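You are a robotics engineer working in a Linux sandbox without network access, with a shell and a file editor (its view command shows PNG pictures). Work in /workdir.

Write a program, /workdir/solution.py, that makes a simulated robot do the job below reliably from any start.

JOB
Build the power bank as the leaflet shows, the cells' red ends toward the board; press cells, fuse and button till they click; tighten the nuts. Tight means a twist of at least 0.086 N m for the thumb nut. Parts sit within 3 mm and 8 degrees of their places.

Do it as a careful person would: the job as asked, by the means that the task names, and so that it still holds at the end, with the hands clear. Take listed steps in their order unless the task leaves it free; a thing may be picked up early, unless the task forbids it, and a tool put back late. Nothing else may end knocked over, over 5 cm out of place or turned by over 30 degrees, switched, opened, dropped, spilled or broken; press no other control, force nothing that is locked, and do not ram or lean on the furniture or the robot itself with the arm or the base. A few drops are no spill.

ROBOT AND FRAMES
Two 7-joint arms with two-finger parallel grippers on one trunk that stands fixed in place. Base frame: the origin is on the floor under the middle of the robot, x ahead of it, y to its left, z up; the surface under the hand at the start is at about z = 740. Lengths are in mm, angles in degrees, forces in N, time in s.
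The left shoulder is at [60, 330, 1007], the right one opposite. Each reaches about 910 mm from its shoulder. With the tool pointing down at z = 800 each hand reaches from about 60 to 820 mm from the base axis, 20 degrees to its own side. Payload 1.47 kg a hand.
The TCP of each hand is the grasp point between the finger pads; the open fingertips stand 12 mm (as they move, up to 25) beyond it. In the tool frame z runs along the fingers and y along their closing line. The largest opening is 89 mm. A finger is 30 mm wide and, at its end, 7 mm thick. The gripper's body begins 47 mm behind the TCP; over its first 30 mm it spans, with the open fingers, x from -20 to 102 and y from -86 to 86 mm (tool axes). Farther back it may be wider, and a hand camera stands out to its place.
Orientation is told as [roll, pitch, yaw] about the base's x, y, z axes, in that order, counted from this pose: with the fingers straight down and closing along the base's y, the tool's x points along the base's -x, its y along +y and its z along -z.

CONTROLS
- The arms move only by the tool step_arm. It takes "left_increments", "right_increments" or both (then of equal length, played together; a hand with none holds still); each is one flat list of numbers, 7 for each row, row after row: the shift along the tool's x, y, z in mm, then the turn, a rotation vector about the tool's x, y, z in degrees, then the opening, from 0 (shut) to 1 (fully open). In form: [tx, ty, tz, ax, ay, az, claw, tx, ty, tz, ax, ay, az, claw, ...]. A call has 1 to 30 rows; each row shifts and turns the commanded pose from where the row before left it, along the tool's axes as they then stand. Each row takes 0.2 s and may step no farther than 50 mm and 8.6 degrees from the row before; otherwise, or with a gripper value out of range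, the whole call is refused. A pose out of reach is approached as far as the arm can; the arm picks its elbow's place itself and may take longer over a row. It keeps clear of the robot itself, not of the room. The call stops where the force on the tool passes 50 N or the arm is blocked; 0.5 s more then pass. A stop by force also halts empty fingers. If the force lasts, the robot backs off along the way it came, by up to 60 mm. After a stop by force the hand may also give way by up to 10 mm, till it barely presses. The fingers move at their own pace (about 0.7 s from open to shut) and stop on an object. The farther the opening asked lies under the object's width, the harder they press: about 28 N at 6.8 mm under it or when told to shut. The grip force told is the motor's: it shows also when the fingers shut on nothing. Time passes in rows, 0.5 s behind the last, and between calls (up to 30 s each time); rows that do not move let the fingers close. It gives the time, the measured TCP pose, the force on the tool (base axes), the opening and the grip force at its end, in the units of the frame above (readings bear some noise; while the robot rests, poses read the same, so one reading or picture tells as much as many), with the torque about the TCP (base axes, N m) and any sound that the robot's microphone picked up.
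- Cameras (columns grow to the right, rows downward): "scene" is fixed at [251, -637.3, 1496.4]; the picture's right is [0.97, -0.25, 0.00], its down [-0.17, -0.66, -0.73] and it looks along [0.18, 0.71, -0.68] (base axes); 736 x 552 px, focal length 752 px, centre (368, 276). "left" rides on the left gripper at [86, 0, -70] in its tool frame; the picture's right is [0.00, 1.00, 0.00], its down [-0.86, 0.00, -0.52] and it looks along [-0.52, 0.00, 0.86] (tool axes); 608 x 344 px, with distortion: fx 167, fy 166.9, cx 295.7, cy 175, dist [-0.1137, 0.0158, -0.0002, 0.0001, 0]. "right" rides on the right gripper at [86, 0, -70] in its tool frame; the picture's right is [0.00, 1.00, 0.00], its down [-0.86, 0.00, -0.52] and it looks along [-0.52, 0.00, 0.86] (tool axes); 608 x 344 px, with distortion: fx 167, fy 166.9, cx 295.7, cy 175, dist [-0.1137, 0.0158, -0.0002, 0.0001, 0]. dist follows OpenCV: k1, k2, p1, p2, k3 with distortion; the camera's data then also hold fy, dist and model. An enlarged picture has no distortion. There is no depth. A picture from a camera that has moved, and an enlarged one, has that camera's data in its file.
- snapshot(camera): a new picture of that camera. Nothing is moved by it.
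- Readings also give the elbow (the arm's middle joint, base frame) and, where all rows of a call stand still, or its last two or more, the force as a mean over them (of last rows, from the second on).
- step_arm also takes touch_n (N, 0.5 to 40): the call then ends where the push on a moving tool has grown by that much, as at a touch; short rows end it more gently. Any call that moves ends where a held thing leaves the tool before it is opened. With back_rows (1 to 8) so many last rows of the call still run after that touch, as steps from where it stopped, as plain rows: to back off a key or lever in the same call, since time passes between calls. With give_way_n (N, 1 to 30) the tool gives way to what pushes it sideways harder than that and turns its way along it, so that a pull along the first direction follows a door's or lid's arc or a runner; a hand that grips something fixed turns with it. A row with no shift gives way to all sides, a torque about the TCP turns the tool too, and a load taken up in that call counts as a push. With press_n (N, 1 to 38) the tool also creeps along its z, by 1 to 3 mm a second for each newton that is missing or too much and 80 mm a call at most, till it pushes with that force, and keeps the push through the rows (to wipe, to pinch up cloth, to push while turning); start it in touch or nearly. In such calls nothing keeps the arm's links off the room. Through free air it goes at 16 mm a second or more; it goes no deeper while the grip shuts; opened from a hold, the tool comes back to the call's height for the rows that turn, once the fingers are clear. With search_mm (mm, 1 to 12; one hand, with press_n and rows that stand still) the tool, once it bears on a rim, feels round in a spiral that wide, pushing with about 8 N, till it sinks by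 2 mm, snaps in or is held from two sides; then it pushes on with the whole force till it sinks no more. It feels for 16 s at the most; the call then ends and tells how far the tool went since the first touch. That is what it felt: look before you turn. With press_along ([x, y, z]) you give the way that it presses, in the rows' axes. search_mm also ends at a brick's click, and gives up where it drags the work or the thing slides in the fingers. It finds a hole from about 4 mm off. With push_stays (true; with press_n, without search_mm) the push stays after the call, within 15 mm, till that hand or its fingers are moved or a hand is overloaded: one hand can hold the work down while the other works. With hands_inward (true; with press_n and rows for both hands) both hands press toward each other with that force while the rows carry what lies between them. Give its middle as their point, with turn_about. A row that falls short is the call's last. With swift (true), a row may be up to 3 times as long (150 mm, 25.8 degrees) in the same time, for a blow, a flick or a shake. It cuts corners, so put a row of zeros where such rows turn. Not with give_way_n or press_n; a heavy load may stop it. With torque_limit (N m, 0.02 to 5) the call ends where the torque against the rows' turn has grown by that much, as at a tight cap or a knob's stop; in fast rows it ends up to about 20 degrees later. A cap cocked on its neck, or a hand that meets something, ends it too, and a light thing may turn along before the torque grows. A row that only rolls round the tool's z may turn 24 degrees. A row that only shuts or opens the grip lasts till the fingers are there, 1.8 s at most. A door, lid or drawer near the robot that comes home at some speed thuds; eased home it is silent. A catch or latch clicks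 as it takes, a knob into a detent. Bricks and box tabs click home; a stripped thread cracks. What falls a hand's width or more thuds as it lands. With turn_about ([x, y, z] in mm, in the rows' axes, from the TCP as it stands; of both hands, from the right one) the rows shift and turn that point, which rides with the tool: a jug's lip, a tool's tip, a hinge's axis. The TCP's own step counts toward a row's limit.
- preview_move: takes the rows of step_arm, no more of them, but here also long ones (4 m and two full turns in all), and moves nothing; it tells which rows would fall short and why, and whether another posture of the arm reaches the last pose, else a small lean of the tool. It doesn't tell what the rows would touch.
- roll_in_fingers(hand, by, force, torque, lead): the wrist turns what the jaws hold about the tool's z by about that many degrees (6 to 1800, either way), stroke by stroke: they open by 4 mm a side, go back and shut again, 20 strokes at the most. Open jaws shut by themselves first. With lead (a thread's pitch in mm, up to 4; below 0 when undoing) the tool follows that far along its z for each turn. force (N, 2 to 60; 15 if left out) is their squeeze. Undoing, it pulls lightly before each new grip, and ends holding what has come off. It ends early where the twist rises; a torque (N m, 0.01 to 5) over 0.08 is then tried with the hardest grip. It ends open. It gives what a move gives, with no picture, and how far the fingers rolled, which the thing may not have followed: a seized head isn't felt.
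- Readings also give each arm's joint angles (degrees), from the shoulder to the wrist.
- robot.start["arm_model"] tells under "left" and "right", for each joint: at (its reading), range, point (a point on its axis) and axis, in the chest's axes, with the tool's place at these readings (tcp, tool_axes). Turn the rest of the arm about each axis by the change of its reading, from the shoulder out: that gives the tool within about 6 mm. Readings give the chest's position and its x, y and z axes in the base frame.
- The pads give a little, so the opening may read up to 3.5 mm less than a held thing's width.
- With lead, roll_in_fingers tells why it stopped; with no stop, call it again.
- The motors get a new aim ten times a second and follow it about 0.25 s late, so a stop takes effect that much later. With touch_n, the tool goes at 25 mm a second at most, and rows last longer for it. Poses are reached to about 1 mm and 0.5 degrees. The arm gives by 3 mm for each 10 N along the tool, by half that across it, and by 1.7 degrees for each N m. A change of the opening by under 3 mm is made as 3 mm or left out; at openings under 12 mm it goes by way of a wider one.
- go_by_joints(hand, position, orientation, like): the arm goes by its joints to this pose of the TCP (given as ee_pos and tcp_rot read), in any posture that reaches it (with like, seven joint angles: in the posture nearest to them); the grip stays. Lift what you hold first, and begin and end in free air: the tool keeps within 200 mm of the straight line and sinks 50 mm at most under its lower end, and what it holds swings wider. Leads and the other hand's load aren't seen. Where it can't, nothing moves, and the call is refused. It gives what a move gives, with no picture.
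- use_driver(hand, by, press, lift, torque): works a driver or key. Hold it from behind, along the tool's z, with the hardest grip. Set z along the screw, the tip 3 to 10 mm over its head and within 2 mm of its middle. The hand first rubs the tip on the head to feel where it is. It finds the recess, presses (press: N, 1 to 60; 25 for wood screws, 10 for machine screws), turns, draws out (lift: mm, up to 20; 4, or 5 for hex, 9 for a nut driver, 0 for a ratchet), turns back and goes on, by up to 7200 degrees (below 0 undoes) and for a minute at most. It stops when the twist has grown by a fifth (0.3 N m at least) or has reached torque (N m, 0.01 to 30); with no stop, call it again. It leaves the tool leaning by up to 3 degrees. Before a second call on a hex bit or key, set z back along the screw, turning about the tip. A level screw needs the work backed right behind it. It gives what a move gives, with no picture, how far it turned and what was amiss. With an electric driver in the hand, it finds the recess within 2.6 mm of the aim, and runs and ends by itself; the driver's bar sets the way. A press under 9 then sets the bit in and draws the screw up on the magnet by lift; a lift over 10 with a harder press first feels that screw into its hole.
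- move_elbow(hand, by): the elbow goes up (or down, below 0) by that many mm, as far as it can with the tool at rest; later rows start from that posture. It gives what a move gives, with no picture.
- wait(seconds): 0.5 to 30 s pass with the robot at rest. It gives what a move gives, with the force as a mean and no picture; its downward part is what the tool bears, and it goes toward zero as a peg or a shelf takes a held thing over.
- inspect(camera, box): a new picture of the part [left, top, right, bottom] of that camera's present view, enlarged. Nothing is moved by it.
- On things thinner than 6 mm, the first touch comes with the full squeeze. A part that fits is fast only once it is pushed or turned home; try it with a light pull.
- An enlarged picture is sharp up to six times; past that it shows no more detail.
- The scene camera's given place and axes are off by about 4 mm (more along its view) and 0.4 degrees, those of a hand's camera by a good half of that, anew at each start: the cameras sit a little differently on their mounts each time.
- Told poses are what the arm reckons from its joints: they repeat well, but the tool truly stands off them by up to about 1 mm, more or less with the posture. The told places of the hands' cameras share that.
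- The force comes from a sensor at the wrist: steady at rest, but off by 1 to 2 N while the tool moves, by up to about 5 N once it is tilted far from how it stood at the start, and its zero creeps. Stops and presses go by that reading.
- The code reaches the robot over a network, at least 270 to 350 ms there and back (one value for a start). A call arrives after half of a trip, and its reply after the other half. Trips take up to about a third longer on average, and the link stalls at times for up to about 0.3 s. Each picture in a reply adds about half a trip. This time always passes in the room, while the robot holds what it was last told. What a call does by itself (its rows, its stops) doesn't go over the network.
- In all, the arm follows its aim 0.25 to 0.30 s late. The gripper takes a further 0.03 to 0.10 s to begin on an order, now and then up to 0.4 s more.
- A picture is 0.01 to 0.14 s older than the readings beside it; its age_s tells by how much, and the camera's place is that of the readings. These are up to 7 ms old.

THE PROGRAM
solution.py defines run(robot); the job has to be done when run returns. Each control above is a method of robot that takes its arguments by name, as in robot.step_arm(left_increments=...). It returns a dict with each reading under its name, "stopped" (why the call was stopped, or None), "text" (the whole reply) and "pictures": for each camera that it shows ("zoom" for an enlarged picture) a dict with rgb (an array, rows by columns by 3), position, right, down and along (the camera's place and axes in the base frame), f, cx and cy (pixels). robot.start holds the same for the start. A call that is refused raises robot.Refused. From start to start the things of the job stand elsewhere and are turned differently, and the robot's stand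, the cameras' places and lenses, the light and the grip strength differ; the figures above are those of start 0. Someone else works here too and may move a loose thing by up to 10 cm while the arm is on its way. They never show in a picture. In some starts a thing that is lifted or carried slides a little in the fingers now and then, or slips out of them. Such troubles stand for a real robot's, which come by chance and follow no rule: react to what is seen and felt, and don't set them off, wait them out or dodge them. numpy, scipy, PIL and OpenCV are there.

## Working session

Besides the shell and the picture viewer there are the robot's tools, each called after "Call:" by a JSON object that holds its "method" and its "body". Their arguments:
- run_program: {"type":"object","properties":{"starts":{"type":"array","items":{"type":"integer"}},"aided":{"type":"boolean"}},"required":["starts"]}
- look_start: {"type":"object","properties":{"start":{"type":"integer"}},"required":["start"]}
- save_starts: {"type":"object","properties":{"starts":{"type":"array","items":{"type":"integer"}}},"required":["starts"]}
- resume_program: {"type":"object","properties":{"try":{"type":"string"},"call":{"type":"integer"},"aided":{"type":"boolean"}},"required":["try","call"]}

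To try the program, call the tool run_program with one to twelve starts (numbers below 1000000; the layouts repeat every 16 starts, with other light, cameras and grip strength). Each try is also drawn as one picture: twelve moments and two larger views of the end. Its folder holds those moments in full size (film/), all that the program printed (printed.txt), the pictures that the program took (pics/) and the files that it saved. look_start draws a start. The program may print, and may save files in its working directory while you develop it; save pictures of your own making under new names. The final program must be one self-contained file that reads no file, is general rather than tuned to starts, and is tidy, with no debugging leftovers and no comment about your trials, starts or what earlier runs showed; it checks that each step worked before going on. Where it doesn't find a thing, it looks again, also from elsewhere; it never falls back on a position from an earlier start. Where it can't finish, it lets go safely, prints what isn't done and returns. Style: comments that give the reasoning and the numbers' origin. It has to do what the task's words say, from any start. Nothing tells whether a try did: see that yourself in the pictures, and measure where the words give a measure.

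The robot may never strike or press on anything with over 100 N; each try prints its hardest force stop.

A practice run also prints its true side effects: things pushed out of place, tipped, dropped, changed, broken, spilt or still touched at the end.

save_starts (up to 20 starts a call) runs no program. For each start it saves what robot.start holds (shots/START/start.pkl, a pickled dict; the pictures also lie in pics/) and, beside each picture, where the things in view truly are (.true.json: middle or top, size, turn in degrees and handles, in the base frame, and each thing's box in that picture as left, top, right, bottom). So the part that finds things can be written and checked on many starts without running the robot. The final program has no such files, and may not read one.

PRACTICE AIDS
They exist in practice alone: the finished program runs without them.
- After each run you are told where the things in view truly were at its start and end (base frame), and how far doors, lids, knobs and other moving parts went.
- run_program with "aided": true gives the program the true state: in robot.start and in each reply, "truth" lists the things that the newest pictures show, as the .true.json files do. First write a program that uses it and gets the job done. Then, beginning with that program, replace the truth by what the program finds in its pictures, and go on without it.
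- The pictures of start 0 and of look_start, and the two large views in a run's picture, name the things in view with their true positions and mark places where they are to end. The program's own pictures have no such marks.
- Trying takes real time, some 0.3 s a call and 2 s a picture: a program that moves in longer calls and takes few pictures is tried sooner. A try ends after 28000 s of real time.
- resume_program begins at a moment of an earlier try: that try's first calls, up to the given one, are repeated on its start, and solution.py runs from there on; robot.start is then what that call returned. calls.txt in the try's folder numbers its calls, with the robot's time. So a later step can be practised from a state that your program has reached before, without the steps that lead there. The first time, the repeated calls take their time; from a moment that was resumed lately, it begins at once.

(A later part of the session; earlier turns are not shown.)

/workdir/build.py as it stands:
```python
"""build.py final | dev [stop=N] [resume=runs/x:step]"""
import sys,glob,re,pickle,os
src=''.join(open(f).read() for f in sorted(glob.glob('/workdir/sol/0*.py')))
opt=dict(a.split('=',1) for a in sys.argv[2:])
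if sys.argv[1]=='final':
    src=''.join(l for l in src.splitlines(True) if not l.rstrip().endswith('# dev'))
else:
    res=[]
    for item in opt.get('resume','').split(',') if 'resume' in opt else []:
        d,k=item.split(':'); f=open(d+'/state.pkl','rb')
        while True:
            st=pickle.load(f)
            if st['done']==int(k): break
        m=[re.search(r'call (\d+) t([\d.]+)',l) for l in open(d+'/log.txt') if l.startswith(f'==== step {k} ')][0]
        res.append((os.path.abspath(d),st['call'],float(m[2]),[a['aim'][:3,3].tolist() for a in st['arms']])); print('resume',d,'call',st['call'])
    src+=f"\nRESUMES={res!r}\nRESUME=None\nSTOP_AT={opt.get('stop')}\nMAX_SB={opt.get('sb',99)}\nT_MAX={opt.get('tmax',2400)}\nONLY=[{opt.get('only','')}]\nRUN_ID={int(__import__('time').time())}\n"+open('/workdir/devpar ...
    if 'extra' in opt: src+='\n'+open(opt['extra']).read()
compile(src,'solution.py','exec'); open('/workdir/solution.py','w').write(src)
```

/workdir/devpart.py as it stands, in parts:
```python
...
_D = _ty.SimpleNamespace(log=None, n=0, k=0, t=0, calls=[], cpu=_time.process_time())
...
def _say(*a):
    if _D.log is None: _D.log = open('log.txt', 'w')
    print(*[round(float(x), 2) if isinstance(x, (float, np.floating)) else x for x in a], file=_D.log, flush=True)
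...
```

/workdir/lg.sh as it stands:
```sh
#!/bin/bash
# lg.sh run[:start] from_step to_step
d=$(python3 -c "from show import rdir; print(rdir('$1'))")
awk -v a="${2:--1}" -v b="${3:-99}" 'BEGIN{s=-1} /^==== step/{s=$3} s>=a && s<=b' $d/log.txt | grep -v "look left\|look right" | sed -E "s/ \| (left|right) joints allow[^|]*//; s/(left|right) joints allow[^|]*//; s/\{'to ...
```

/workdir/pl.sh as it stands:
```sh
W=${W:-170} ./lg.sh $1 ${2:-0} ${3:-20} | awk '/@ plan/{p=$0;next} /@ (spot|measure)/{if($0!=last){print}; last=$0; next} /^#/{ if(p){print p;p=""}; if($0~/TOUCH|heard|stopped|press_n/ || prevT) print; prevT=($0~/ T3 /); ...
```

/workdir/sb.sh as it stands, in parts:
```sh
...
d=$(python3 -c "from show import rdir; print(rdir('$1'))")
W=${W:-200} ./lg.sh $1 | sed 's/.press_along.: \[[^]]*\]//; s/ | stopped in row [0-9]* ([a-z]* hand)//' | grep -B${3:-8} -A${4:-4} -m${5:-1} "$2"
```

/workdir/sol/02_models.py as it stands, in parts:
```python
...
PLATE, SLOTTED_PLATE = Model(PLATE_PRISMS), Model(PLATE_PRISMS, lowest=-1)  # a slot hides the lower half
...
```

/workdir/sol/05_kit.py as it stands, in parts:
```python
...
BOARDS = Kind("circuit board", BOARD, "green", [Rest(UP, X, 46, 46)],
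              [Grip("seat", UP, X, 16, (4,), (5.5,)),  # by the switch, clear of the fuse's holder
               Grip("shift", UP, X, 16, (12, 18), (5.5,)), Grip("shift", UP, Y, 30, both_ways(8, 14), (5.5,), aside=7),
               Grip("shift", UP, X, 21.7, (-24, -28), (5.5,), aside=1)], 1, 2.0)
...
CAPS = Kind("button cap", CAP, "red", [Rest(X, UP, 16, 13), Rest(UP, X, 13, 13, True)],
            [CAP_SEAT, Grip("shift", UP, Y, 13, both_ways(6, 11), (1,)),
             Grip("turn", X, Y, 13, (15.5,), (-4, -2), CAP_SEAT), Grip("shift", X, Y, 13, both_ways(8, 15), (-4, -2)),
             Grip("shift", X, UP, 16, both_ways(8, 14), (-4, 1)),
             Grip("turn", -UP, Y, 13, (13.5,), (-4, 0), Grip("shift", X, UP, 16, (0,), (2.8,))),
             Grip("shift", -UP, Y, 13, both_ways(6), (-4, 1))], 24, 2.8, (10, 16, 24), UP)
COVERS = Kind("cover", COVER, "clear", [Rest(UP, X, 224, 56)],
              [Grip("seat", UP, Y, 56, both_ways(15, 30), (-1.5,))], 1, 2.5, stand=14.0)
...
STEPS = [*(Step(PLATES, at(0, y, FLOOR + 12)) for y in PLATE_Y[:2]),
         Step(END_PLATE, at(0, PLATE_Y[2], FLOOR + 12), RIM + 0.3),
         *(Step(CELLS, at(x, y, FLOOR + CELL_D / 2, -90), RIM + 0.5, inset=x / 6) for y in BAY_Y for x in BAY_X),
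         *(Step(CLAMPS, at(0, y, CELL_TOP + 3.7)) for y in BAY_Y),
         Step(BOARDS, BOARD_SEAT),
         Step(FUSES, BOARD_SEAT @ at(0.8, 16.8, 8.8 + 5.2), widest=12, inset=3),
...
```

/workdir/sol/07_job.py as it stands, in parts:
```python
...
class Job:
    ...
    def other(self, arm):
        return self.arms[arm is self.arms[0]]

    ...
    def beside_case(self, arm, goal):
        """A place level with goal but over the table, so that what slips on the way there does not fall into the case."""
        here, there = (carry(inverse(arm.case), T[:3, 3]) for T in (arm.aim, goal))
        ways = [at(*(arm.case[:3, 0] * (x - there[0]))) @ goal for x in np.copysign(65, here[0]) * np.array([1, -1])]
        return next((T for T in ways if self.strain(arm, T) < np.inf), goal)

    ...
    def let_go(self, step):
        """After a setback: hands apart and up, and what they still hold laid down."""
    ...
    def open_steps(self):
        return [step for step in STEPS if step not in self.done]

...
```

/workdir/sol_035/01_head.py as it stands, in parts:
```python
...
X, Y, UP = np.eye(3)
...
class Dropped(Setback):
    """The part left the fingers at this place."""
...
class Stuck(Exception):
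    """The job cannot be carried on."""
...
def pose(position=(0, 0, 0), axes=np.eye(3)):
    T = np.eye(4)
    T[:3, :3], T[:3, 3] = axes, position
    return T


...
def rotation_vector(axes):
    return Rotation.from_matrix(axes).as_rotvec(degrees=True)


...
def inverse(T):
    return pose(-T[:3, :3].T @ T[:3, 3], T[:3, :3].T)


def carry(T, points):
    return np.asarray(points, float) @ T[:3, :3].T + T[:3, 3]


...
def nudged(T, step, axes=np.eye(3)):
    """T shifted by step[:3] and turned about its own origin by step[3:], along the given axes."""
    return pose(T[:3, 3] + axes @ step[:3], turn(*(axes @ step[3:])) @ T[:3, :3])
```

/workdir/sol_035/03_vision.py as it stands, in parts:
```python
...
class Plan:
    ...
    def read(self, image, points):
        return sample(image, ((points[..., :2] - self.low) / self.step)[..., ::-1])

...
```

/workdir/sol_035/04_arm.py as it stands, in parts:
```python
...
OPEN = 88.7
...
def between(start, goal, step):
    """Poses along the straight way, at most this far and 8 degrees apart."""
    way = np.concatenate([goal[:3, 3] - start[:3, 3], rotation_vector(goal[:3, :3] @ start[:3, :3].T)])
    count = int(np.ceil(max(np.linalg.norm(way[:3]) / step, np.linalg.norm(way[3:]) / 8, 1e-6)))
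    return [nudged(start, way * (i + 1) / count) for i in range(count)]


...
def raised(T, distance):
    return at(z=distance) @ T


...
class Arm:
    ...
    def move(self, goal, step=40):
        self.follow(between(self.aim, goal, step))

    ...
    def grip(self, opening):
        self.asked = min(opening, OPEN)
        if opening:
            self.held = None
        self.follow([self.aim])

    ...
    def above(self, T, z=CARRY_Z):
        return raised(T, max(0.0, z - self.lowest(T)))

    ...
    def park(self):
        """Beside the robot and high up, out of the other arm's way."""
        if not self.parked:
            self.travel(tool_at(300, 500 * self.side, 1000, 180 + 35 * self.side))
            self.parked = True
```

```bash
cd /workdir && cat > x36.py <<'EOF'
_take = Job.take
def _t(self, kind, grasp):
    _take(self, kind, grasp)
    seen = _D.__dict__.setdefault('dropped', set())
    key = id(self.open_steps()[0])
    if key in seen or kind.model is PLATE: return
    seen.add(key); arm = grasp.arm
    rng = np.random.default_rng(int(abs(arm.robot.start['left_ee_pos'][1]) * 10) + len(seen))
    if rng.random() < 0.5 or kind is COVERS:
        arm.move(raised(arm.aim, -rng.uniform(0, 25))); arm.grip(min(arm.opening + 14, OPEN)); how = 'lift'
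    else:
        goal = self.beside_case(arm, arm.above(pose(carry(arm.case @ self.open_steps()[0].seat, (0, 0, 0)), arm.aim[:3, :3])))
        self.other(arm).park()
        goal = nudged(arm.aim, np.append((goal[:3, 3] - arm.aim[:3, 3]) * rng.uniform(.4, 1), [0, 0, 0]))
        path = between(arm.aim, goal, 22); k = max(0, len(path) - 3)
        poses, rows = [arm.aim] + path, []
        for i, step in enumerate(inverse(a) @ b for a, b in zip(poses, poses[1:])):
            rows += [float(v) for v in (*step[:3, 3], *rotation_vector(step[:3, :3]), 0 if i < k else (arm.opening + 14) / OPEN)]
        arm.read(arm.robot.step_arm(**{arm.hand + '_increments': rows})); arm.aim = arm.tool; how = 'moving'
        arm.grip(min(grasp.grip.width + 14, OPEN))
    place = arm.tool[:3, 3].copy(); _say('INJECTED DROP', kind.name, how, place)
    raise Dropped(place)
Job.take = _t
_do = Job.do
def _d(self, step):
    _D.step_t = _D.t
    try: _do(self, step)
    except Stuck as e:
        if 'dev: time' in str(e): raise
        print('GAVE UP', step.kind.name, e); _say('GAVE UP', e)
        with suppress(Setback, Stuck): self.let_go(step)
        STEPS.remove(step)
        if step.kind is BOARDS: STEPS[:] = [s for s in STEPS if s.kind is not CAPS]
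        if step.kind is COVERS: raise
Job.do = _d
_adv = Job.advance
def _a(self, step):
    if _D.t - _D.step_t > 600: raise Stuck('dev: step too long')
    return _adv(self, step)
Job.advance = _a
EOF
python3 build.py dev tmax=2500 only=0,1,3,4,7,9,11,12,13,14 extra=x36.py
```

```text
(no output)
```

Call:
{"method": "run_program", "body": {"starts": [58,60,48,49,50,51,53,54,56,59,61,63]}}

```text
start 58: the program ran to its end; ended at 1956 s after 598 calls; force stops 0; side effects: none; picture: runs/036_start58/film.png
truly, at the start (base frame, mm): contact plate middle [378.0, 85.0, 755.0], turned -90.0 degrees; contact plate middle [378.0, 45.0, 755.0], turned -90.0 degrees; contact plate middle [378.0, 5.0, 755.0], turned -90.0 degrees; cell clamp middle [610.0, -180.0, 744.0], turned 91.0 degrees; cell clamp middle [439.0, 131.0, 744.0], turned 9.0 degrees; circuit board middle [484.0, -192.0, 750.0], turned -79.0 degrees; clear cover middle [623.0, 5.0, 756.0], turned -90.0 degrees; blue cell middle [330.0, -44.0, 749.0], turned -34.0 degrees; blue cell middle [698.0, -22.0, 749.0], turned -101.0 degrees; blue cell middle [343.0, 198.0, 749.0], turned -119.0 degrees; blue cell middle [595.0, 240.0, 752.0], turned -173.0 degrees; orange fuse middle [705.0, -182.0, 743.0], turned -66.0 degrees; red button cap middle [549.0, -162.0, 746.0], turned 143.0 degrees; thumb nut middle [306.0, 73.0, 745.0], turned -45.0 degrees; thumb nut middle [357.0, -126.0, 745.0], turned 171.0 degrees; thumb nut middle [590.0, -146.0, 745.0], turned 36.0 degrees
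truly, at the end (base frame, mm): contact plate middle [508.0, 30.0, 762.0], turned -90.0 degrees; contact plate middle [507.0, -40.0, 762.0], turned -90.0 degrees; contact plate middle [378.0, 5.0, 755.0], turned -90.0 degrees; cell clamp middle [507.0, -5.0, 772.0], turned 90.0 degrees; cell clamp middle [406.0, -80.0, 747.0], turned 3.0 degrees; circuit board middle [507.0, -69.0, 764.0], turned -90.0 degrees; clear cover middle [507.0, 6.0, 779.0], turned -90.0 degrees; blue cell middle [519.0, -5.0, 759.0], turned -90.0 degrees; blue cell middle [698.0, -22.0, 749.0], turned -101.0 degrees; blue cell middle [496.0, -5.0, 759.0], turned -90.0 degrees; blue cell middle [595.0, 240.0, 752.0], turned -173.0 degrees; orange fuse middle [705.0, -182.0, 743.0], turned -66.0 degrees; red button cap middle [507.0, -69.0, 776.0], turned 107.0 degrees; thumb nut middle [488.0, -99.0, 787.0], turned -16.0 degrees; thumb nut middle [357.0, -126.0, 745.0], turned 171.0 degrees; thumb nut middle [590.0, -146.0, 745.0], turned 36.0 degrees
cell: it slipped out of the fingers
cell: it slipped out of the fingers
cell clamp: it slipped out of the fingers
cell clamp: the fingers met something on the way down
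cell clamp: it is no longer where it was
cell clamp: it is no longer where it was
cell clamp: it is no longer where it was
cell clamp: the fingers did not close on it as they should
cell clamp: it is no longer where it was
cell clamp: it is no longer where it was
circuit board: it slipped out of the fingers
button cap: the fingers did not close on it as they should
button cap: it slipped out of the fingers
cover: it slipped out of the fingers
thumb nut: it slipped out of the fingers
thumb nut: it slipped out of the fingers
The power bank is built.

start 60: the program ran to its end; ended at 1571 s after 467 calls; force stops 0; side effects: none; picture: runs/036_start60/film.png
truly, at the start (base frame, mm): contact plate middle [278.0, 85.0, 755.0], turned -90.0 degrees; contact plate middle [278.0, 45.0, 755.0], turned -90.0 degrees; contact plate middle [278.0, 5.0, 755.0], turned -90.0 degrees; cell clamp middle [598.0, 10.0, 744.0], turned -127.0 degrees; cell clamp middle [379.0, -205.0, 744.0], turned 156.0 degrees; circuit board middle [311.0, -84.0, 750.0], turned -124.0 degrees; clear cover middle [523.0, 5.0, 756.0], turned -90.0 degrees; blue cell middle [582.0, 122.0, 749.0], turned -85.0 degrees; blue cell middle [335.0, -172.0, 749.0], turned -89.0 degrees; blue cell middle [303.0, 145.0, 752.0], turned -82.0 degrees; blue cell middle [242.0, 224.0, 749.0], turned -68.0 degrees; orange fuse middle [452.0, -226.0, 743.0], turned -113.0 degrees; red button cap middle [617.0, -44.0, 746.0], turned 179.0 degrees; thumb nut middle [214.0, -37.0, 745.0], turned 122.0 degrees; thumb nut middle [242.0, 159.0, 745.0], turned -151.0 degrees; thumb nut middle [237.0, -169.0, 745.0], turned 164.0 degrees
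truly, at the end (base frame, mm): contact plate middle [408.0, -41.0, 762.0], turned -90.0 degrees; contact plate middle [408.0, 29.0, 762.0], turned -90.0 degrees; contact plate middle [278.0, 5.0, 755.0], turned -90.0 degrees; cell clamp middle [408.0, -6.0, 772.0], turned -90.0 degrees; cell clamp middle [379.0, -205.0, 744.0], turned 156.0 degrees; circuit board middle [408.0, -70.0, 764.0], turned -90.0 degrees; clear cover middle [409.0, 6.0, 779.0], turned -90.0 degrees; blue cell middle [397.0, -6.0, 759.0], turned -91.0 degrees; blue cell middle [335.0, -172.0, 749.0], turned -89.0 degrees; blue cell middle [419.0, -6.0, 759.0], turned -90.0 degrees; blue cell middle [242.0, 224.0, 749.0], turned -68.0 degrees; orange fuse middle [452.0, -226.0, 743.0], turned -113.0 degrees; red button cap middle [408.0, -70.0, 776.0], turned 68.0 degrees; thumb nut middle [214.0, -37.0, 745.0], turned 122.0 degrees; thumb nut middle [428.0, 109.0, 787.0], turned -84.0 degrees; thumb nut middle [388.0, -99.0, 787.0], turned -96.0 degrees
contact plate: it slipped out of the fingers
cell: it slipped out of the fingers
cell: it slipped out of the fingers
cell clamp: it slipped out of the fingers
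circuit board: it slipped out of the fingers
button cap: the fingers did not close on it as they should
button cap: it slipped out of the fingers
cover: it slipped out of the fingers
thumb nut: it slipped out of the fingers
thumb nut: it slipped out of the fingers
The power bank is built.

start 48: the program ran to its end; ended at 1861 s after 567 calls; force stops 0; side effects: none; picture: runs/036_start48/film.png
truly, at the start (base frame, mm): contact plate middle [278.0, 135.0, 755.0], turned -90.0 degrees; contact plate middle [278.0, 95.0, 755.0], turned -90.0 degrees; contact plate middle [278.0, 55.0, 755.0], turned -90.0 degrees; cell clamp middle [468.0, 178.0, 744.0], turned 154.0 degrees; cell clamp middle [499.0, -167.0, 744.0], turned 146.0 degrees; circuit board middle [386.0, -135.0, 750.0], turned -142.0 degrees; clear cover middle [523.0, 55.0, 756.0], turned -90.0 degrees; blue cell middle [610.0, 182.0, 749.0], turned -16.0 degrees; blue cell middle [385.0, 272.0, 754.0], turned 108.0 degrees; blue cell middle [224.0, 212.0, 749.0], turned 52.0 degrees; blue cell middle [308.0, 184.0, 749.0], turned -11.0 degrees; orange fuse middle [493.0, -107.0, 743.0], turned -41.0 degrees; red button cap middle [345.0, 64.0, 747.0], turned 132.0 degrees; thumb nut middle [320.0, -108.0, 745.0], turned 75.0 degrees; thumb nut middle [264.0, -138.0, 745.0], turned -120.0 degrees; thumb nut middle [262.0, -61.0, 745.0], turned -178.0 degrees
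truly, at the end (base frame, mm): contact plate middle [407.0, 9.0, 762.0], turned -90.0 degrees; contact plate middle [278.0, 95.0, 755.0], turned -90.0 degrees; contact plate middle [407.0, 79.0, 762.0], turned -90.0 degrees; cell clamp middle [290.0, -13.0, 747.0], turned 88.0 degrees; cell clamp middle [407.0, 44.0, 772.0], turned 90.0 degrees; circuit board middle [407.0, -20.0, 764.0], turned -90.0 degrees; clear cover middle [408.0, 55.0, 779.0], turned -90.0 degrees; blue cell middle [396.0, 44.0, 759.0], turned -90.0 degrees; blue cell middle [385.0, 272.0, 754.0], turned 108.0 degrees; blue cell middle [224.0, 212.0, 749.0], turned 52.0 degrees; blue cell middle [419.0, 44.0, 759.0], turned -90.0 degrees; orange fuse middle [493.0, -107.0, 743.0], turned -41.0 degrees; red button cap middle [407.0, -20.0, 776.0], turned 163.0 degrees; thumb nut middle [320.0, -108.0, 745.0], turned 75.0 degrees; thumb nut middle [264.0, -138.0, 745.0], turned -120.0 degrees; thumb nut middle [388.0, -49.0, 787.0], turned -34.0 degrees
cell: it slipped out of the fingers
cell: it slipped out of the fingers
cell: it slipped out of the fingers
cell clamp: the fingers did not close on it as they should
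cell clamp: it slipped out of the fingers
cell clamp: the fingers did not close on it as they should
circuit board: it slipped out of the fingers
button cap: it slipped out of the fingers
cover: it slipped out of the fingers
thumb nut: it slipped out of the fingers
thumb nut: it slipped out of the fingers
The power bank is built.

start 49: the program ran to its end; ended at 1405 s after 438 calls; force stops 0; side effects: none; picture: runs/036_start49/film.png
truly, at the start (base frame, mm): contact plate middle [428.0, -15.0, 755.0], turned -90.0 degrees; contact plate middle [428.0, -55.0, 755.0], turned -90.0 degrees; contact plate middle [428.0, -95.0, 755.0], turned -90.0 degrees; cell clamp middle [468.0, -259.0, 744.0], turned 123.0 degrees; cell clamp middle [355.0, -194.0, 744.0], turned 7.0 degrees; circuit board middle [747.0, -258.0, 750.0], turned 26.0 degrees; clear cover middle [673.0, -95.0, 756.0], turned -90.0 degrees; blue cell middle [693.0, 92.0, 749.0], turned 99.0 degrees; blue cell middle [490.0, -55.0, 749.0], turned 80.0 degrees; blue cell middle [530.0, 53.0, 751.0], turned -154.0 degrees; blue cell middle [384.0, 110.0, 749.0], turned -78.0 degrees; orange fuse middle [630.0, -92.0, 743.0], turned 87.0 degrees; red button cap middle [550.0, -305.0, 746.0], turned -113.0 degrees; thumb nut middle [649.0, -225.0, 745.0], turned 90.0 degrees; thumb nut middle [620.0, -340.0, 745.0], turned -78.0 degrees; thumb nut middle [355.0, 0.0, 745.0], turned -25.0 degrees
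truly, at the end (base frame, mm): contact plate middle [428.0, -15.0, 755.0], turned -90.0 degrees; contact plate middle [558.0, -71.0, 762.0], turned -90.0 degrees; contact plate middle [558.0, -141.0, 762.0], turned -90.0 degrees; cell clamp middle [558.0, -106.0, 772.0], turned 90.0 degrees; cell clamp middle [355.0, -194.0, 744.0], turned 7.0 degrees; circuit board middle [558.0, -170.0, 764.0], turned -90.0 degrees; clear cover middle [558.0, -95.0, 779.0], turned -90.0 degrees; blue cell middle [569.0, -106.0, 759.0], turned -90.0 degrees; blue cell middle [490.0, -55.0, 749.0], turned 80.0 degrees; blue cell middle [530.0, 53.0, 751.0], turned -154.0 degrees; blue cell middle [547.0, -106.0, 759.0], turned -90.0 degrees; orange fuse middle [630.0, -92.0, 743.0], turned 87.0 degrees; red button cap middle [558.0, -170.0, 776.0], turned -141.0 degrees; thumb nut middle [538.0, -199.0, 787.0], turned 175.0 degrees; thumb nut middle [620.0, -340.0, 745.0], turned -78.0 degrees; thumb nut middle [578.0, 9.0, 787.0], turned 60.0 degrees
cell: it slipped out of the fingers
cell: it slipped out of the fingers
cell clamp: it slipped out of the fingers
circuit board: it slipped out of the fingers
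button cap: it slipped out of the fingers
button cap: the fingers did not close on it as they should
cover: it slipped out of the fingers
thumb nut: it slipped out of the fingers
thumb nut: it slipped out of the fingers
The power bank is built.

start 50: the program ran to its end; ended at 2438 s after 788 calls; force stops 0; side effects: none; picture: runs/036_start50/film.png
truly, at the start (base frame, mm): contact plate middle [378.0, 85.0, 755.0], turned -90.0 degrees; contact plate middle [378.0, 45.0, 755.0], turned -90.0 degrees; contact plate middle [378.0, 5.0, 755.0], turned -90.0 degrees; cell clamp middle [538.0, -150.0, 744.0], turned -114.0 degrees; cell clamp middle [368.0, -191.0, 744.0], turned 167.0 degrees; circuit board middle [397.0, -118.0, 750.0], turned -30.0 degrees; clear cover middle [623.0, 5.0, 756.0], turned -90.0 degrees; blue cell middle [417.0, 144.0, 749.0], turned 33.0 degrees; blue cell middle [338.0, 211.0, 749.0], turned 18.0 degrees; blue cell middle [309.0, 95.0, 749.0], turned -108.0 degrees; blue cell middle [559.0, 205.0, 754.0], turned -90.0 degrees; orange fuse middle [325.0, -124.0, 743.0], turned 0.0 degrees; red button cap middle [608.0, -229.0, 746.0], turned -78.0 degrees; thumb nut middle [326.0, -221.0, 745.0], turned -25.0 degrees; thumb nut middle [515.0, -213.0, 745.0], turned -137.0 degrees; thumb nut middle [465.0, -243.0, 745.0], turned 91.0 degrees
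truly, at the end (base frame, mm): contact plate middle [507.0, -41.0, 762.0], turned -90.0 degrees; contact plate middle [507.0, 29.0, 762.0], turned -90.0 degrees; contact plate middle [378.0, 5.0, 755.0], turned -90.0 degrees; cell clamp middle [538.0, -150.0, 744.0], turned -114.0 degrees; cell clamp middle [508.0, -6.0, 772.0], turned -90.0 degrees; circuit board middle [507.0, -70.0, 764.0], turned -90.0 degrees; clear cover middle [508.0, 5.0, 779.0], turned -90.0 degrees; blue cell middle [519.0, -6.0, 759.0], turned -90.0 degrees; blue cell middle [496.0, -6.0, 759.0], turned -90.0 degrees; blue cell middle [310.0, 95.0, 749.0], turned -115.0 degrees; blue cell middle [559.0, 205.0, 754.0], turned -90.0 degrees; orange fuse middle [325.0, -124.0, 743.0], turned 0.0 degrees; red button cap middle [764.0, -245.0, 747.0], turned 152.0 degrees; thumb nut middle [389.0, -47.0, 745.0], turned -54.0 degrees; thumb nut middle [515.0, -213.0, 745.0], turned -137.0 degrees; thumb nut middle [488.0, -99.0, 787.0], turned 29.0 degrees
cell: it slipped out of the fingers
cell: it slipped out of the fingers
cell: the fingers met something on the way down
cell: it slipped out of the fingers
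cell clamp: it slipped out of the fingers
circuit board: it slipped out of the fingers
button cap: it slipped out of the fingers
button cap: the fingers did not close on it as they should
button cap: the fingers did not close on it as they should
button cap: it is no longer where it was
button cap: it is no longer where it was
button cap: it is no longer where it was
button cap: it is no longer where it was
button cap: it is no longer where it was
button cap: the fingers did not close on it as they should
GAVE UP button cap dev: step too long
cover: it slipped out of the fingers
thumb nut: it slipped out of the fingers
thumb nut: it slipped out of the fingers
The power bank is built.

start 51: the program ran to its end; ended at 1435 s after 446 calls; force stops 0; side effects: none; picture: runs/036_start51/film.png
truly, at the start (base frame, mm): contact plate middle [278.0, 35.0, 755.0], turned -90.0 degrees; contact plate middle [278.0, -5.0, 755.0], turned -90.0 degrees; contact plate middle [278.0, -45.0, 755.0], turned -90.0 degrees; cell clamp middle [224.0, 167.0, 744.0], turned -142.0 degrees; cell clamp middle [591.0, -187.0, 744.0], turned 66.0 degrees; circuit board middle [336.0, -274.0, 750.0], turned -107.0 degrees; clear cover middle [523.0, -45.0, 756.0], turned -90.0 degrees; blue cell middle [242.0, 84.0, 749.0], turned 176.0 degrees; blue cell middle [258.0, 154.0, 749.0], turned -110.0 degrees; blue cell middle [545.0, 131.0, 749.0], turned -69.0 degrees; blue cell middle [597.0, -97.0, 749.0], turned 39.0 degrees; orange fuse middle [329.0, -58.0, 743.0], turned -177.0 degrees; red button cap middle [329.0, -173.0, 746.0], turned -107.0 degrees; thumb nut middle [481.0, -47.0, 745.0], turned -143.0 degrees; thumb nut middle [290.0, -197.0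, 745.0], turned 12.0 degrees; thumb nut middle [217.0, 14.0, 745.0], turned -157.0 degrees
truly, at the end (base frame, mm): contact plate middle [408.0, -21.0, 762.0], turned -90.0 degrees; contact plate middle [408.0, -91.0, 762.0], turned -90.0 degrees; contact plate middle [278.0, -45.0, 755.0], turned -90.0 degrees; cell clamp middle [222.0, 169.0, 744.0], turned -142.0 degrees; cell clamp middle [408.0, -56.0, 772.0], turned 90.0 degrees; circuit board middle [407.0, -120.0, 764.0], turned -90.0 degrees; clear cover middle [408.0, -45.0, 779.0], turned -90.0 degrees; blue cell middle [397.0, -56.0, 759.0], turned -90.0 degrees; blue cell middle [257.0, 161.0, 749.0], turned -114.0 degrees; blue cell middle [419.0, -56.0, 759.0], turned -90.0 degrees; blue cell middle [597.0, -97.0, 749.0], turned 39.0 degrees; orange fuse middle [329.0, -58.0, 743.0], turned -177.0 degrees; red button cap middle [407.0, -120.0, 776.0], turned 64.0 degrees; thumb nut middle [388.0, -149.0, 787.0], turned -38.0 degrees; thumb nut middle [290.0, -197.0, 745.0], turned 12.0 degrees; thumb nut middle [217.0, 14.0, 745.0], turned -157.0 degrees
cell: it slipped out of the fingers
cell: it slipped out of the fingers
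cell clamp: it slipped out of the fingers
circuit board: it slipped out of the fingers
button cap: it slipped out of the fingers
cover: it slipped out of the fingers
thumb nut: it slipped out of the fingers
thumb nut: it slipped out of the fingers
The power bank is built.

start 53: the program ran to its end; ended at 1295 s after 411 calls; force stops 0; side effects: none; picture: runs/036_start53/film.png
truly, at the start (base frame, mm): contact plate middle [278.0, 135.0, 755.0], turned -90.0 degrees; contact plate middle [278.0, 95.0, 755.0], turned -90.0 degrees; contact plate middle [278.0, 55.0, 755.0], turned -90.0 degrees; cell clamp middle [588.0, 70.0, 744.0], turned 172.0 degrees; cell clamp middle [622.0, -13.0, 744.0], turned 92.0 degrees; circuit board middle [334.0, -156.0, 750.0], turned 110.0 degrees; clear cover middle [523.0, 55.0, 756.0], turned -90.0 degrees; blue cell middle [571.0, 230.0, 749.0], turned -60.0 degrees; blue cell middle [365.0, 255.0, 754.0], turned -90.0 degrees; blue cell middle [413.0, 255.0, 754.0], turned -90.0 degrees; blue cell middle [242.0, 238.0, 749.0], turned -84.0 degrees; orange fuse middle [540.0, -174.0, 743.0], turned 12.0 degrees; red button cap middle [295.0, -29.0, 746.0], turned -42.0 degrees; thumb nut middle [318.0, -80.0, 745.0], turned -86.0 degrees; thumb nut middle [472.0, -1.0, 745.0], turned 137.0 degrees; thumb nut middle [338.0, 121.0, 745.0], turned 88.0 degrees
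truly, at the end (base frame, mm): contact plate middle [408.0, 10.0, 762.0], turned -90.0 degrees; contact plate middle [408.0, 80.0, 762.0], turned -90.0 degrees; contact plate middle [278.0, 55.0, 755.0], turned -90.0 degrees; cell clamp middle [408.0, 45.0, 772.0], turned -90.0 degrees; cell clamp middle [622.0, -13.0, 744.0], turned 92.0 degrees; circuit board middle [408.0, -19.0, 764.0], turned -90.0 degrees; clear cover middle [409.0, 56.0, 779.0], turned -90.0 degrees; blue cell middle [643.0, 274.0, 749.0], turned -62.0 degrees; blue cell middle [365.0, 255.0, 754.0], turned -90.0 degrees; blue cell middle [397.0, 44.0, 759.0], turned -90.0 degrees; blue cell middle [419.0, 44.0, 759.0], turned -90.0 degrees; orange fuse middle [540.0, -174.0, 743.0], turned 12.0 degrees; red button cap middle [408.0, -19.0, 776.0], turned 115.0 degrees; thumb nut middle [389.0, -49.0, 787.0], turned 26.0 degrees; thumb nut middle [428.0, 159.0, 787.0], turned -148.0 degrees; thumb nut middle [345.0, 151.0, 745.0], turned 89.0 degrees
cell: it slipped out of the fingers
cell: it slipped out of the fingers
cell clamp: it slipped out of the fingers
circuit board: it slipped out of the fingers
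button cap: it slipped out of the fingers
cover: it slipped out of the fingers
thumb nut: it slipped out of the fingers
thumb nut: it slipped out of the fingers
The power bank is built.

start 54: the program ran to its end; ended at 1510 s after 480 calls; force stops 0; side effects: pb cell2 on the floor; picture: runs/036_start54/film.png
truly, at the start (base frame, mm): contact plate middle [428.0, 85.0, 755.0], turned -90.0 degrees; contact plate middle [428.0, 45.0, 755.0], turned -90.0 degrees; contact plate middle [428.0, 5.0, 755.0], turned -90.0 degrees; cell clamp middle [488.0, 122.0, 744.0], turned -116.0 degrees; cell clamp middle [460.0, -66.0, 744.0], turned -110.0 degrees; circuit board middle [487.0, -201.0, 750.0], turned -157.0 degrees; clear cover middle [673.0, 5.0, 756.0], turned -90.0 degrees; blue cell middle [368.0, 137.0, 749.0], turned 86.0 degrees; blue cell middle [488.0, 20.0, 749.0], turned 60.0 degrees; blue cell middle [720.0, 165.0, 749.0], turned 19.0 degrees; blue cell middle [692.0, 222.0, 749.0], turned -156.0 degrees; orange fuse middle [736.0, -58.0, 743.0], turned 154.0 degrees; red button cap middle [696.0, -142.0, 746.0], turned 16.0 degrees; thumb nut middle [663.0, -198.0, 745.0], turned 171.0 degrees; thumb nut middle [555.0, -176.0, 745.0], turned -76.0 degrees; thumb nut middle [619.0, 120.0, 745.0], turned 19.0 degrees
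truly, at the end (base frame, mm): contact plate middle [558.0, 29.0, 762.0], turned -90.0 degrees; contact plate middle [428.0, 45.0, 755.0], turned -90.0 degrees; contact plate middle [557.0, -41.0, 762.0], turned -90.0 degrees; cell clamp middle [557.0, -6.0, 772.0], turned 90.0 degrees; cell clamp middle [460.0, -66.0, 744.0], turned -110.0 degrees; circuit board middle [557.0, -70.0, 764.0], turned -90.0 degrees; clear cover middle [558.0, 5.0, 779.0], turned -90.0 degrees; blue cell middle [368.0, 137.0, 749.0], turned 86.0 degrees; blue cell middle [569.0, -6.0, 759.0], turned -90.0 degrees; blue cell middle [700.0, 560.0, 32.0], turned 104.0 degrees; blue cell middle [547.0, -6.0, 759.0], turned -90.0 degrees; orange fuse middle [736.0, -58.0, 743.0], turned 154.0 degrees; red button cap middle [557.0, -70.0, 776.0], turned -34.0 degrees; thumb nut middle [663.0, -198.0, 745.0], turned 171.0 degrees; thumb nut middle [577.0, 109.0, 787.0], turned 30.0 degrees; thumb nut middle [619.0, 120.0, 745.0], turned 19.0 degrees
cell: it slipped out of the fingers
cell: it slipped out of the fingers
cell clamp: it slipped out of the fingers
cell clamp: the fingers did not close on it as they should
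circuit board: it slipped out of the fingers
button cap: it slipped out of the fingers
cover: it slipped out of the fingers
thumb nut: it slipped out of the fingers
thumb nut: it slipped out of the fingers
The power bank is built.

start 56: the simulator could not run this start; take another

start 59: the simulator could not run this start; take another

start 61: the program ran to its end; ended at 1292 s after 406 calls; force stops 0; side effects: none; picture: runs/036_start61/film.png
truly, at the start (base frame, mm): contact plate middle [428.0, 35.0, 755.0], turned -90.0 degrees; contact plate middle [428.0, -5.0, 755.0], turned -90.0 degrees; contact plate middle [428.0, -45.0, 755.0], turned -90.0 degrees; cell clamp middle [620.0, 83.0, 744.0], turned 158.0 degrees; cell clamp middle [487.0, -41.0, 744.0], turned -167.0 degrees; circuit board middle [572.0, -241.0, 750.0], turned -96.0 degrees; clear cover middle [673.0, -45.0, 756.0], turned -90.0 degrees; blue cell middle [374.0, 122.0, 749.0], turned 66.0 degrees; blue cell middle [368.0, 14.0, 749.0], turned 98.0 degrees; blue cell middle [671.0, 154.0, 749.0], turned -117.0 degrees; blue cell middle [755.0, 4.0, 749.0], turned -107.0 degrees; orange fuse middle [609.0, -24.0, 745.0], turned 45.0 degrees; red button cap middle [744.0, -88.0, 746.0], turned -104.0 degrees; thumb nut middle [693.0, -296.0, 745.0], turned 168.0 degrees; thumb nut middle [632.0, -199.0, 745.0], turned -155.0 degrees; thumb nut middle [434.0, -122.0, 745.0], turned 43.0 degrees
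truly, at the end (base frame, mm): contact plate middle [428.0, 37.0, 755.0], turned -90.0 degrees; contact plate middle [558.0, -90.0, 762.0], turned -90.0 degrees; contact plate middle [557.0, -20.0, 762.0], turned -90.0 degrees; cell clamp middle [558.0, -55.0, 772.0], turned 90.0 degrees; cell clamp middle [474.0, -47.0, 744.0], turned -169.0 degrees; circuit board middle [558.0, -119.0, 764.0], turned -90.0 degrees; clear cover middle [558.0, -45.0, 779.0], turned -90.0 degrees; blue cell middle [547.0, -55.0, 759.0], turned -90.0 degrees; blue cell middle [368.0, 14.0, 749.0], turned 98.0 degrees; blue cell middle [569.0, -55.0, 759.0], turned -90.0 degrees; blue cell middle [755.0, 4.0, 749.0], turned -107.0 degrees; orange fuse middle [609.0, -24.0, 745.0], turned 45.0 degrees; red button cap middle [558.0, -119.0, 776.0], turned 52.0 degrees; thumb nut middle [693.0, -296.0, 745.0], turned 168.0 degrees; thumb nut middle [577.0, 60.0, 787.0], turned -11.0 degrees; thumb nut middle [434.0, -122.0, 745.0], turned 43.0 degrees
cell: it slipped out of the fingers
cell: it slipped out of the fingers
cell clamp: it slipped out of the fingers
circuit board: it slipped out of the fingers
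button cap: it slipped out of the fingers
cover: it slipped out of the fingers
thumb nut: it slipped out of the fingers
thumb nut: it slipped out of the fingers
The power bank is built.

start 63: the program ran to its end; ended at 1558 s after 477 calls; force stops 0; side effects: none; picture: runs/036_start63/film.png
truly, at the start (base frame, mm): contact plate middle [278.0, 185.0, 755.0], turned -90.0 degrees; contact plate middle [278.0, 145.0, 755.0], turned -90.0 degrees; contact plate middle [278.0, 105.0, 755.0], turned -90.0 degrees; cell clamp middle [406.0, -83.0, 744.0], turned -111.0 degrees; cell clamp middle [242.0, -119.0, 744.0], turned -70.0 degrees; circuit board middle [596.0, 44.0, 750.0], turned 21.0 degrees; clear cover middle [523.0, 105.0, 756.0], turned -90.0 degrees; blue cell middle [228.0, 125.0, 749.0], turned -89.0 degrees; blue cell middle [235.0, 277.0, 749.0], turned 53.0 degrees; blue cell middle [459.0, 283.0, 754.0], turned -93.0 degrees; blue cell middle [529.0, 284.0, 749.0], turned 39.0 degrees; orange fuse middle [335.0, -133.0, 743.0], turned -154.0 degrees; red button cap middle [353.0, 12.0, 746.0], turned -26.0 degrees; thumb nut middle [238.0, 22.0, 745.0], turned 31.0 degrees; thumb nut middle [355.0, 94.0, 745.0], turned -93.0 degrees; thumb nut middle [609.0, -64.0, 745.0], turned -70.0 degrees
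truly, at the end (base frame, mm): contact plate middle [408.0, 129.0, 762.0], turned -90.0 degrees; contact plate middle [408.0, 60.0, 762.0], turned -90.0 degrees; contact plate middle [278.0, 103.0, 755.0], turned -90.0 degrees; cell clamp middle [406.0, -83.0, 744.0], turned -111.0 degrees; cell clamp middle [408.0, 95.0, 772.0], turned -90.0 degrees; circuit board middle [407.0, 31.0, 764.0], turned -90.0 degrees; clear cover middle [408.0, 105.0, 779.0], turned -90.0 degrees; blue cell middle [419.0, 94.0, 759.0], turned -90.0 degrees; blue cell middle [235.0, 277.0, 749.0], turned 53.0 degrees; blue cell middle [459.0, 283.0, 754.0], turned -93.0 degrees; blue cell middle [397.0, 94.0, 759.0], turned -90.0 degrees; orange fuse middle [335.0, -133.0, 743.0], turned -154.0 degrees; red button cap middle [407.0, 31.0, 776.0], turned -156.0 degrees; thumb nut middle [238.0, 22.0, 745.0], turned 31.0 degrees; thumb nut middle [355.0, 94.0, 745.0], turned -93.0 degrees; thumb nut middle [388.0, 1.0, 787.0], turned 151.0 degrees
cell: it is no longer where it was
cell: it slipped out of the fingers
cell: it slipped out of the fingers
cell clamp: it slipped out of the fingers
circuit board: it slipped out of the fingers
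button cap: it slipped out of the fingers
cover: it slipped out of the fingers
thumb nut: it slipped out of the fingers
thumb nut: it slipped out of the fingers
The power bank is built.
```

```bash
cd /workdir; for s in 58 60 49; do echo "=== $s"; W=150 ./lg.sh 36:$s 6 6 | sed 's/ | stopped in row [0-9]* ([a-z]* hand)//' | grep -B7 -A9 -m1 "SETBACK the fingers did not" | grep -v "cap end"; done
```

```text
=== 58
  @ measure [ 549.92 -161.01  746.42  -29.19  -86.56  -29.17] [ 549.95 -160.98  746.41  -29.21  -86.56  -29.18] 0.84 0.94 [d222]
  @ plan right shift 4.09 22.0 [ 549.94 -160.97  767.61] 142.71 [d223]
#431 t1213.6 r 1  [549.0 -161.7 820.5] [0.2 -0.1 142.6] F [0.0 1.0 0.1] w 21.7 J3 21 J7 64 
#432 t1218.0 r 14 T3 [549.9 -162.1 767.4] [-0.2 0.1 142.6] F [0.0 1.5 0.1] w 21.7 J3 20 J7 67 
#433 t1220.1 r 1  [549.7 -161.6 767.6] [-0.2 0.1 142.6] F [-1.0 2.2 -0.1] w 0.0 J3 20 J7 67 
#434 t1222.3 r 1  [549.8 -161.7 767.7] [-0.2 0.1 142.6] F [-0.1 1.6 0.3] w 22.0 J3 20 J7 67 
  @ SETBACK the fingers did not close on it as they should 
#435 t1224.7 r 3  [549.4 -161.1 825.2] [-0.2 0.1 142.6] F [0.1 1.5 0.0] w 22.0 J3 23 J7 64 
#436 t1228.3 r 8  [467.0 -185.1 855.0] [0.3 0.3 -164.8] F [0.1 1.5 0.0] w 88.9 J3 31 J7 6 
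#438 t1232.5 r 4  [517.8 -259.1 854.3] [-0.1 -0.4 -164.8] F [0.0 1.7 0.1] w 88.9 J3 26 J7 -3 
  @ spot button cap [ 484.06 -207.18  744.56  110.78  -37.15  102.03] 0.87 [d224]
  @ spot button cap [ 484.06 -207.18  744.56  110.78  -37.15  102.03] 0.87 [d225]
#440 t1238.9 r 4  [409.4 -250.1 854.5] [0.1 0.0 -150.0] F [0.1 1.4 0.1] w 88.9 J3 27 J7 -23 
#442 t1243.2 r 4  [477.8 -309.4 854.7] [0.0 -0.1 -150.1] F [-0.1 1.6 0.1] w 88.9 J3 22 J7 -27 
=== 60
#285 t707.0 l 7  [616.1 -43.9 824.2] [0.2 0.1 88.8] F [1.1 -0.2 -0.5] w 24.8 J3 34 J7 -44 
  @ measure [615.92 -44.06 746.24  -0.38 -89.97  -0.38] [615.94 -44.08 746.26  -0.42 -89.97  -0.42] 0.91 0.95 [d079]
  @ plan left shift 4.31 25.0 [615.96 -44.08 767.48] 89.47 [d080]
#287 t713.1 l 1  [616.3 -43.7 819.9] [0.2 0.0 89.4] F [1.1 -0.5 -0.4] w 24.8 J3 33 J7 -43 
#288 t717.7 l 14 T3 [616.7 -44.0 767.3] [0.1 0.0 89.4] F [1.5 -0.4 -0.5] w 24.8 J3 33 J7 -42 
#289 t720.1 l 1  [616.1 -44.6 767.6] [0.1 0.0 89.4] F [1.4 -0.4 -0.5] w 0.0 J3 33 J7 -42 
#290 t722.3 l 1  [616.1 -44.6 767.7] [0.1 0.0 89.4] F [1.2 -0.3 -0.4] w 24.8 J3 33 J7 -42 
  @ SETBACK the fingers did not close on it as they should 
#291 t724.9 l 3  [615.7 -44.5 823.8] [0.1 0.1 89.4] F [1.3 -0.1 -0.7] w 24.8 J3 34 J7 -43 
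#292 t729.7 l 7  [555.2 16.6 855.1] [-0.4 0.1 135.1] F [1.6 -0.3 -0.4] w 88.8 J3 30 J7 -0 
#294 t735.3 l 4  [516.2 -65.0 854.2] [-0.3 0.0 134.9] F [1.5 -0.3 -0.5] w 88.8 J3 32 J7 9 
  @ spot button cap [ 578.49  -81.12  745.96 -123.43   -8.08 -123.37] 0.74 [d081]
  @ spot button cap [ 578.49  -81.12  745.96 -123.43   -8.08 -123.37] 0.74 [d082]
#296 t763.9 l 3  [536.2 -6.6 855.3] [0.0 0.1 119.9] F [1.6 -0.5 -0.7] w 88.8 J3 35 J7 -11 
#298 t768.2 l 4  [477.0 -76.0 855.3] [0.0 0.1 119.9] F [1.4 -0.2 -0.8] w 88.8 J3 36 J7 -2 
=== 49
  @ measure [381.74  40.25 745.92  -6.83 -89.88  -6.83] [381.72  40.24 745.91  -6.83 -89.88  -6.82] 0.91 0.94 [d075]
  @ plan left turn 0.05 22.0 [397.02  37.9  767.13] 171.31 
#268 t603.4 l 1  [396.7 37.7 820.6] [-0.1 0.0 171.3] F [0.0 -0.6 0.1] w 21.8 J3 16 J7 36 
#269 t607.1 l 14 T3 [397.1 37.7 768.1] [0.0 0.0 171.4] F [0.0 -0.1 0.1] w 21.8 J3 15 J7 38 
#270 t608.4 l 1  [396.7 37.7 767.2] [0.0 0.0 171.4] F [0.0 -0.3 0.3] w 0.0 J3 15 J7 39 
#271 t610.1 l 1  [396.7 37.7 767.2] [0.0 0.0 171.4] F [0.2 -0.2 0.4] w 22.1 J3 15 J7 39 
  @ SETBACK the fingers did not close on it as they should 
#272 t611.6 l 3  [396.3 37.4 825.2] [0.0 0.2 171.4] F [0.0 -0.7 -0.2] w 22.1 J3 17 J7 35 
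#273 t613.9 l 6  [319.7 101.1 854.9] [0.0 0.1 134.8] F [0.0 -0.3 0.0] w 88.7 J3 16 J7 -8 
#275 t616.2 l 4  [381.0 40.3 855.3] [0.0 0.0 134.8] F [0.4 -0.1 -0.1] w 88.7 J3 18 J7 -2 
#277 t620.4 l 12  [398.1 254.6 1040.3] [0.0 0.1 90.3] F [-0.1 -0.5 -0.1] w 88.7 J3 -6 J7 -75 
#278 t624.6 r 17  [400.1 -145.1 1040.9] [0.0 -0.2 -90.0] F [-0.2 0.1 0.2] w 88.7 J3 -15 J7 -57 
#287 t659.5 l 17  [299.3 499.4 1000.3] [0.3 0.1 -145.0] F [-0.3 -0.1 -0.1] w 88.7 J3 -10 J7 6 
#288 t664.2 r 13  [308.9 80.2 855.5] [0.2 0.0 -135.0] F [-0.1 0.1 0.2] w 88.7 J3 5 J7 15 
#290 t668.8 r 4  [391.0 40.7 854.7] [-0.3 -0.1 -135.1] F [-0.1 0.2 0.2] w 88.7 J3 -2 J7 2 
```

```bash
cd /workdir && W=150 ./pl.sh 36:50 6 6 | grep -v "cap end" | awk '!/@ spot/ || !s[$5$6]++' | head -90
```

```text
==== step 6 button cap call 291 t630.4 cpu 137
  @ spot button cap [ 607.73 -228.84  746.04   78.21  -63.05   78.21] 0.7 [d086]
  @ plan right turn 1.87 16.2 [ 604.44 -213.69  769.24] -77.74 [d088]
  @ measure [ 607.64 -229.02  745.95   77.92  -63.34   77.83] [ 607.63 -229.04  745.94   77.92  -63.36   77.82] 0.93 0.93 [d089]
  @ plan right turn 1.79 16.2 [ 604.47 -213.89  769.16] -78.23 [d090]
#301 t664.4 r 1  [604.3 -214.9 769.9] [0.4 0.1 -78.5] F [0.0 -0.2 0.1] w 12.8  
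INJECTED DROP button cap lift [ 604.34 -214.39  816.9 ]
  @ SETBACK it slipped out of the fingers 
  @ spot button cap [561.49 176.13 747.44  -0.    -0.    -0.13] 0.33 [d091]
  @ spot button cap [300.26  71.31 746.08 113.58 -24.93 113.59] 0.41 [d093]
  @ plan left shift 4.65 25.0 [296.9   64.05 767.31] 65.24 [d095]
  @ measure [300.23  71.18 746.08 113.11 -25.64 113.12] [300.22  71.09 746.08 113.08 -25.69 113.09] 0.27 0.84 [d096]
  @ plan left shift 4.65 25.0 [296.76  63.88 767.3 ] 64.4 [d097]
#338 t786.7 l 1  [295.7 63.6 767.7] [-0.4 0.0 64.6] F [-0.4 0.0 -0.1] w 18.4  
  @ SETBACK the fingers did not close on it as they should 
  @ spot button cap [301.32  66.11 752.29 113.72 -24.73 113.72] 0.37 [d098]
  @ plan right shift 6.84 21.6 [298.    58.83 773.52] -114.54 [d100]
  @ measure [299.87  67.06 746.1  114.97 -22.82 114.96] [299.91  67.17 746.1  115.   -22.77 114.98] 0.28 0.5 [d101]
  @ plan right shift 7.11 21.6 [294.57  54.22 767.32] -112.4 [d102]
#350 t828.6 r 1  [294.7 53.5 766.9] [0.0 0.0 -112.4] F [0.0 0.2 0.1] w 18.0  
  @ SETBACK the fingers did not close on it as they should 
  @ spot button cap [301.44  71.63 746.36 116.07 -21.08 116.05] 0.33 [d103]
  @ spot button cap [298.51  72.55 747.74  -0.     0.    -0.54] 0.37 [d105]
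  @ plan right shift 11.6 22.0 [287.86  69.81 773.95] -165.54 [d107]
  @ measure [298.58  72.41 747.18  -0.    -0.     0.57] [298.59  72.39 747.18  -0.     0.     0.58] 0.19 0.38 [d108]
  @ SETBACK it is no longer where it was 
  @ spot button cap [298.5   72.5  747.68  -0.     0.01  -0.25] 0.31 [d109]
  @ spot button cap [302.73  71.49 755.08 113.   -25.81 113.  ] 0.37 [d111]
  @ plan right shift 9.48 19.2 [299.26  64.29 776.31] -115.73 [d113]
  @ measure [302.99  71.23 746.3  112.62 -26.37 112.63] [303.1   71.55 746.3  112.59 -26.41 112.6 ] 0.21 0.16 [d114]
  @ SETBACK it is no longer where it was 
  @ spot button cap [300.29  66.66 758.99 113.13 -25.62 113.14] 0.32 [d115]
  @ spot button cap [301.92  71.96 746.41 112.97 -25.86 112.97] 0.35 [d117]
  @ spot button cap [561.27 175.88 747.54   0.     0.    -0.11] 0.32 [d119]
  @ spot button cap [298.41  72.32 747.71  -0.     0.01  -0.04] 0.34 [d121]
  @ spot button cap [ 558.28  175.74  749.92 -124.29   -6.33 -124.29] 0.37 [d123]
  @ plan left shift 4.9 25.0 [559.1  167.78 776.15] 95.83 [d125]
  @ measure [ 557.88  175.68  746.14 -125.81   -3.21 -125.78] [ 557.82  175.71  746.14 -125.92   -2.99 -125.89] 0.33 0.3 [d126]
  @ SETBACK it is no longer where it was 
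  @ spot button cap [ 558.13  175.6   749.37 -126.26   -2.23 -126.26] 0.4 [d127]
  @ plan left shift 4.95 25.0 [558.41 167.6  775.59] 92.02 [d129]
  @ measure [ 557.43  175.83  745.96 -127.15   -0.28 -127.15] [ 557.46  175.83  745.97 -127.14   -0.3  -127.15] 0.38 0.28 [d130]
  @ SETBACK it is no longer where it was 
  @ spot button cap [ 556.86  175.5   746.03 -126.16   -2.43 -126.17] 0.32 [d131]
  @ spot button cap [557.91 175.42 745.94 127.2   -0.18 127.2 ] 0.37 [d133]
  @ plan left shift 4.96 25.0 [557.89 167.42 772.17] 89.84 [d135]
  @ measure [ 558.    175.5   746.33 -127.11   -0.36 -127.12] [ 557.94  175.52  746.34 -127.12   -0.33 -127.14] 0.4 0.29 [d136]
  @ SETBACK it is no longer where it was 
  @ spot button cap [557.99 176.69 746.06 123.3   -8.29 123.29] 0.27 [d137]
  @ spot button cap [561.45 179.56 747.5   -0.01   0.01  -0.53] 0.37 [d139]
  @ spot button cap [300.97  72.27 745.69 112.67 -26.31 112.67] 0.43 [d141]
  @ plan left shift 9.65 19.2 [297.43  65.1  766.91] 63.71 [d143]
  @ measure [300.75  71.94 745.88 113.05 -25.73 113.06] [300.58  71.75 745.88 113.11 -25.63 113.13] 0.34 0.83 [d144]
  @ plan left shift 9.73 19.2 [297.12  64.53 767.1 ] 64.47 [d145]
#505 t1316.3 l 1  [295.8 64.4 767.6] [0.3 0.1 64.6] F [-0.3 0.2 0.0] w 18.0  
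  @ SETBACK the fingers did not close on it as they should 
GAVE UP dev: step too long
==== step 6 cover call 507 t1320.7 cpu 313
  @ spot cover [622.86   5.46 755.82   0.04   0.09 -89.86] 0.91 [d146]
  @ plan left seat 0.38 65.0 [622.87   5.44 776.32] 90.14 
  @ measure [622.85   5.36 755.73   0.08   0.12 -89.85] [622.83   5.24 755.71   0.08   0.12 -89.82] 0.77 0.82 [d148]
  @ plan left seat 0.38 65.0 [622.84   5.19 776.21] 90.18 
#516 t1353.4 l 1  [621.8 4.3 777.0] [0.2 0.0 90.2] F [0.2 -0.3 1.5] w 56.0  
INJECTED DROP cover lift [622.58   5.33 821.3 ]
  @ SETBACK it slipped out of the fingers 
  @ spot cover [622.48   5.9  755.58   0.04   0.06 -89.12] 0.89 [d149]
  @ plan left seat 0.38 65.0 [622.49   5.87 776.08] 90.88 
  @ measure [622.52   5.82 755.52   0.11   0.14 -89.09] [622.58   5.79 755.52   0.1    0.14 -89.08] 0.81 0.82 [d151]
  @ plan left seat 0.38 65.0 [622.59   5.73 776.02] 90.92 
#528 t1389.7 l 1  [622.1 5.5 776.6] [0.1 -0.1 91.1] F [-0.2 0.1 -0.5] w 56.0  
  @ in hand [   0.08   -0.     20.86 -180.     -0.     -0.07] [  -0.12    0.25   21.69 -180.     -0.      0.07] 0.62 [d152]
  @ sight [508.28   5.58 739.33   0.03   0.1    0.13] 0.76 [0.07 0.03 0.1 ] [d153]
  @ lowered -0.91 [ 0.08 -0.04  0.91] 
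#534 t1405.8 l 1  [507.9 5.1 798.5] [0.1 -0.1 90.1] F [-0.2 0.0 -0.5] w 66.4  
  @ check [ 0.66 -0.12 -0.06  0.02  0.23 -0.16] 0.69 0.87 [d154]
```

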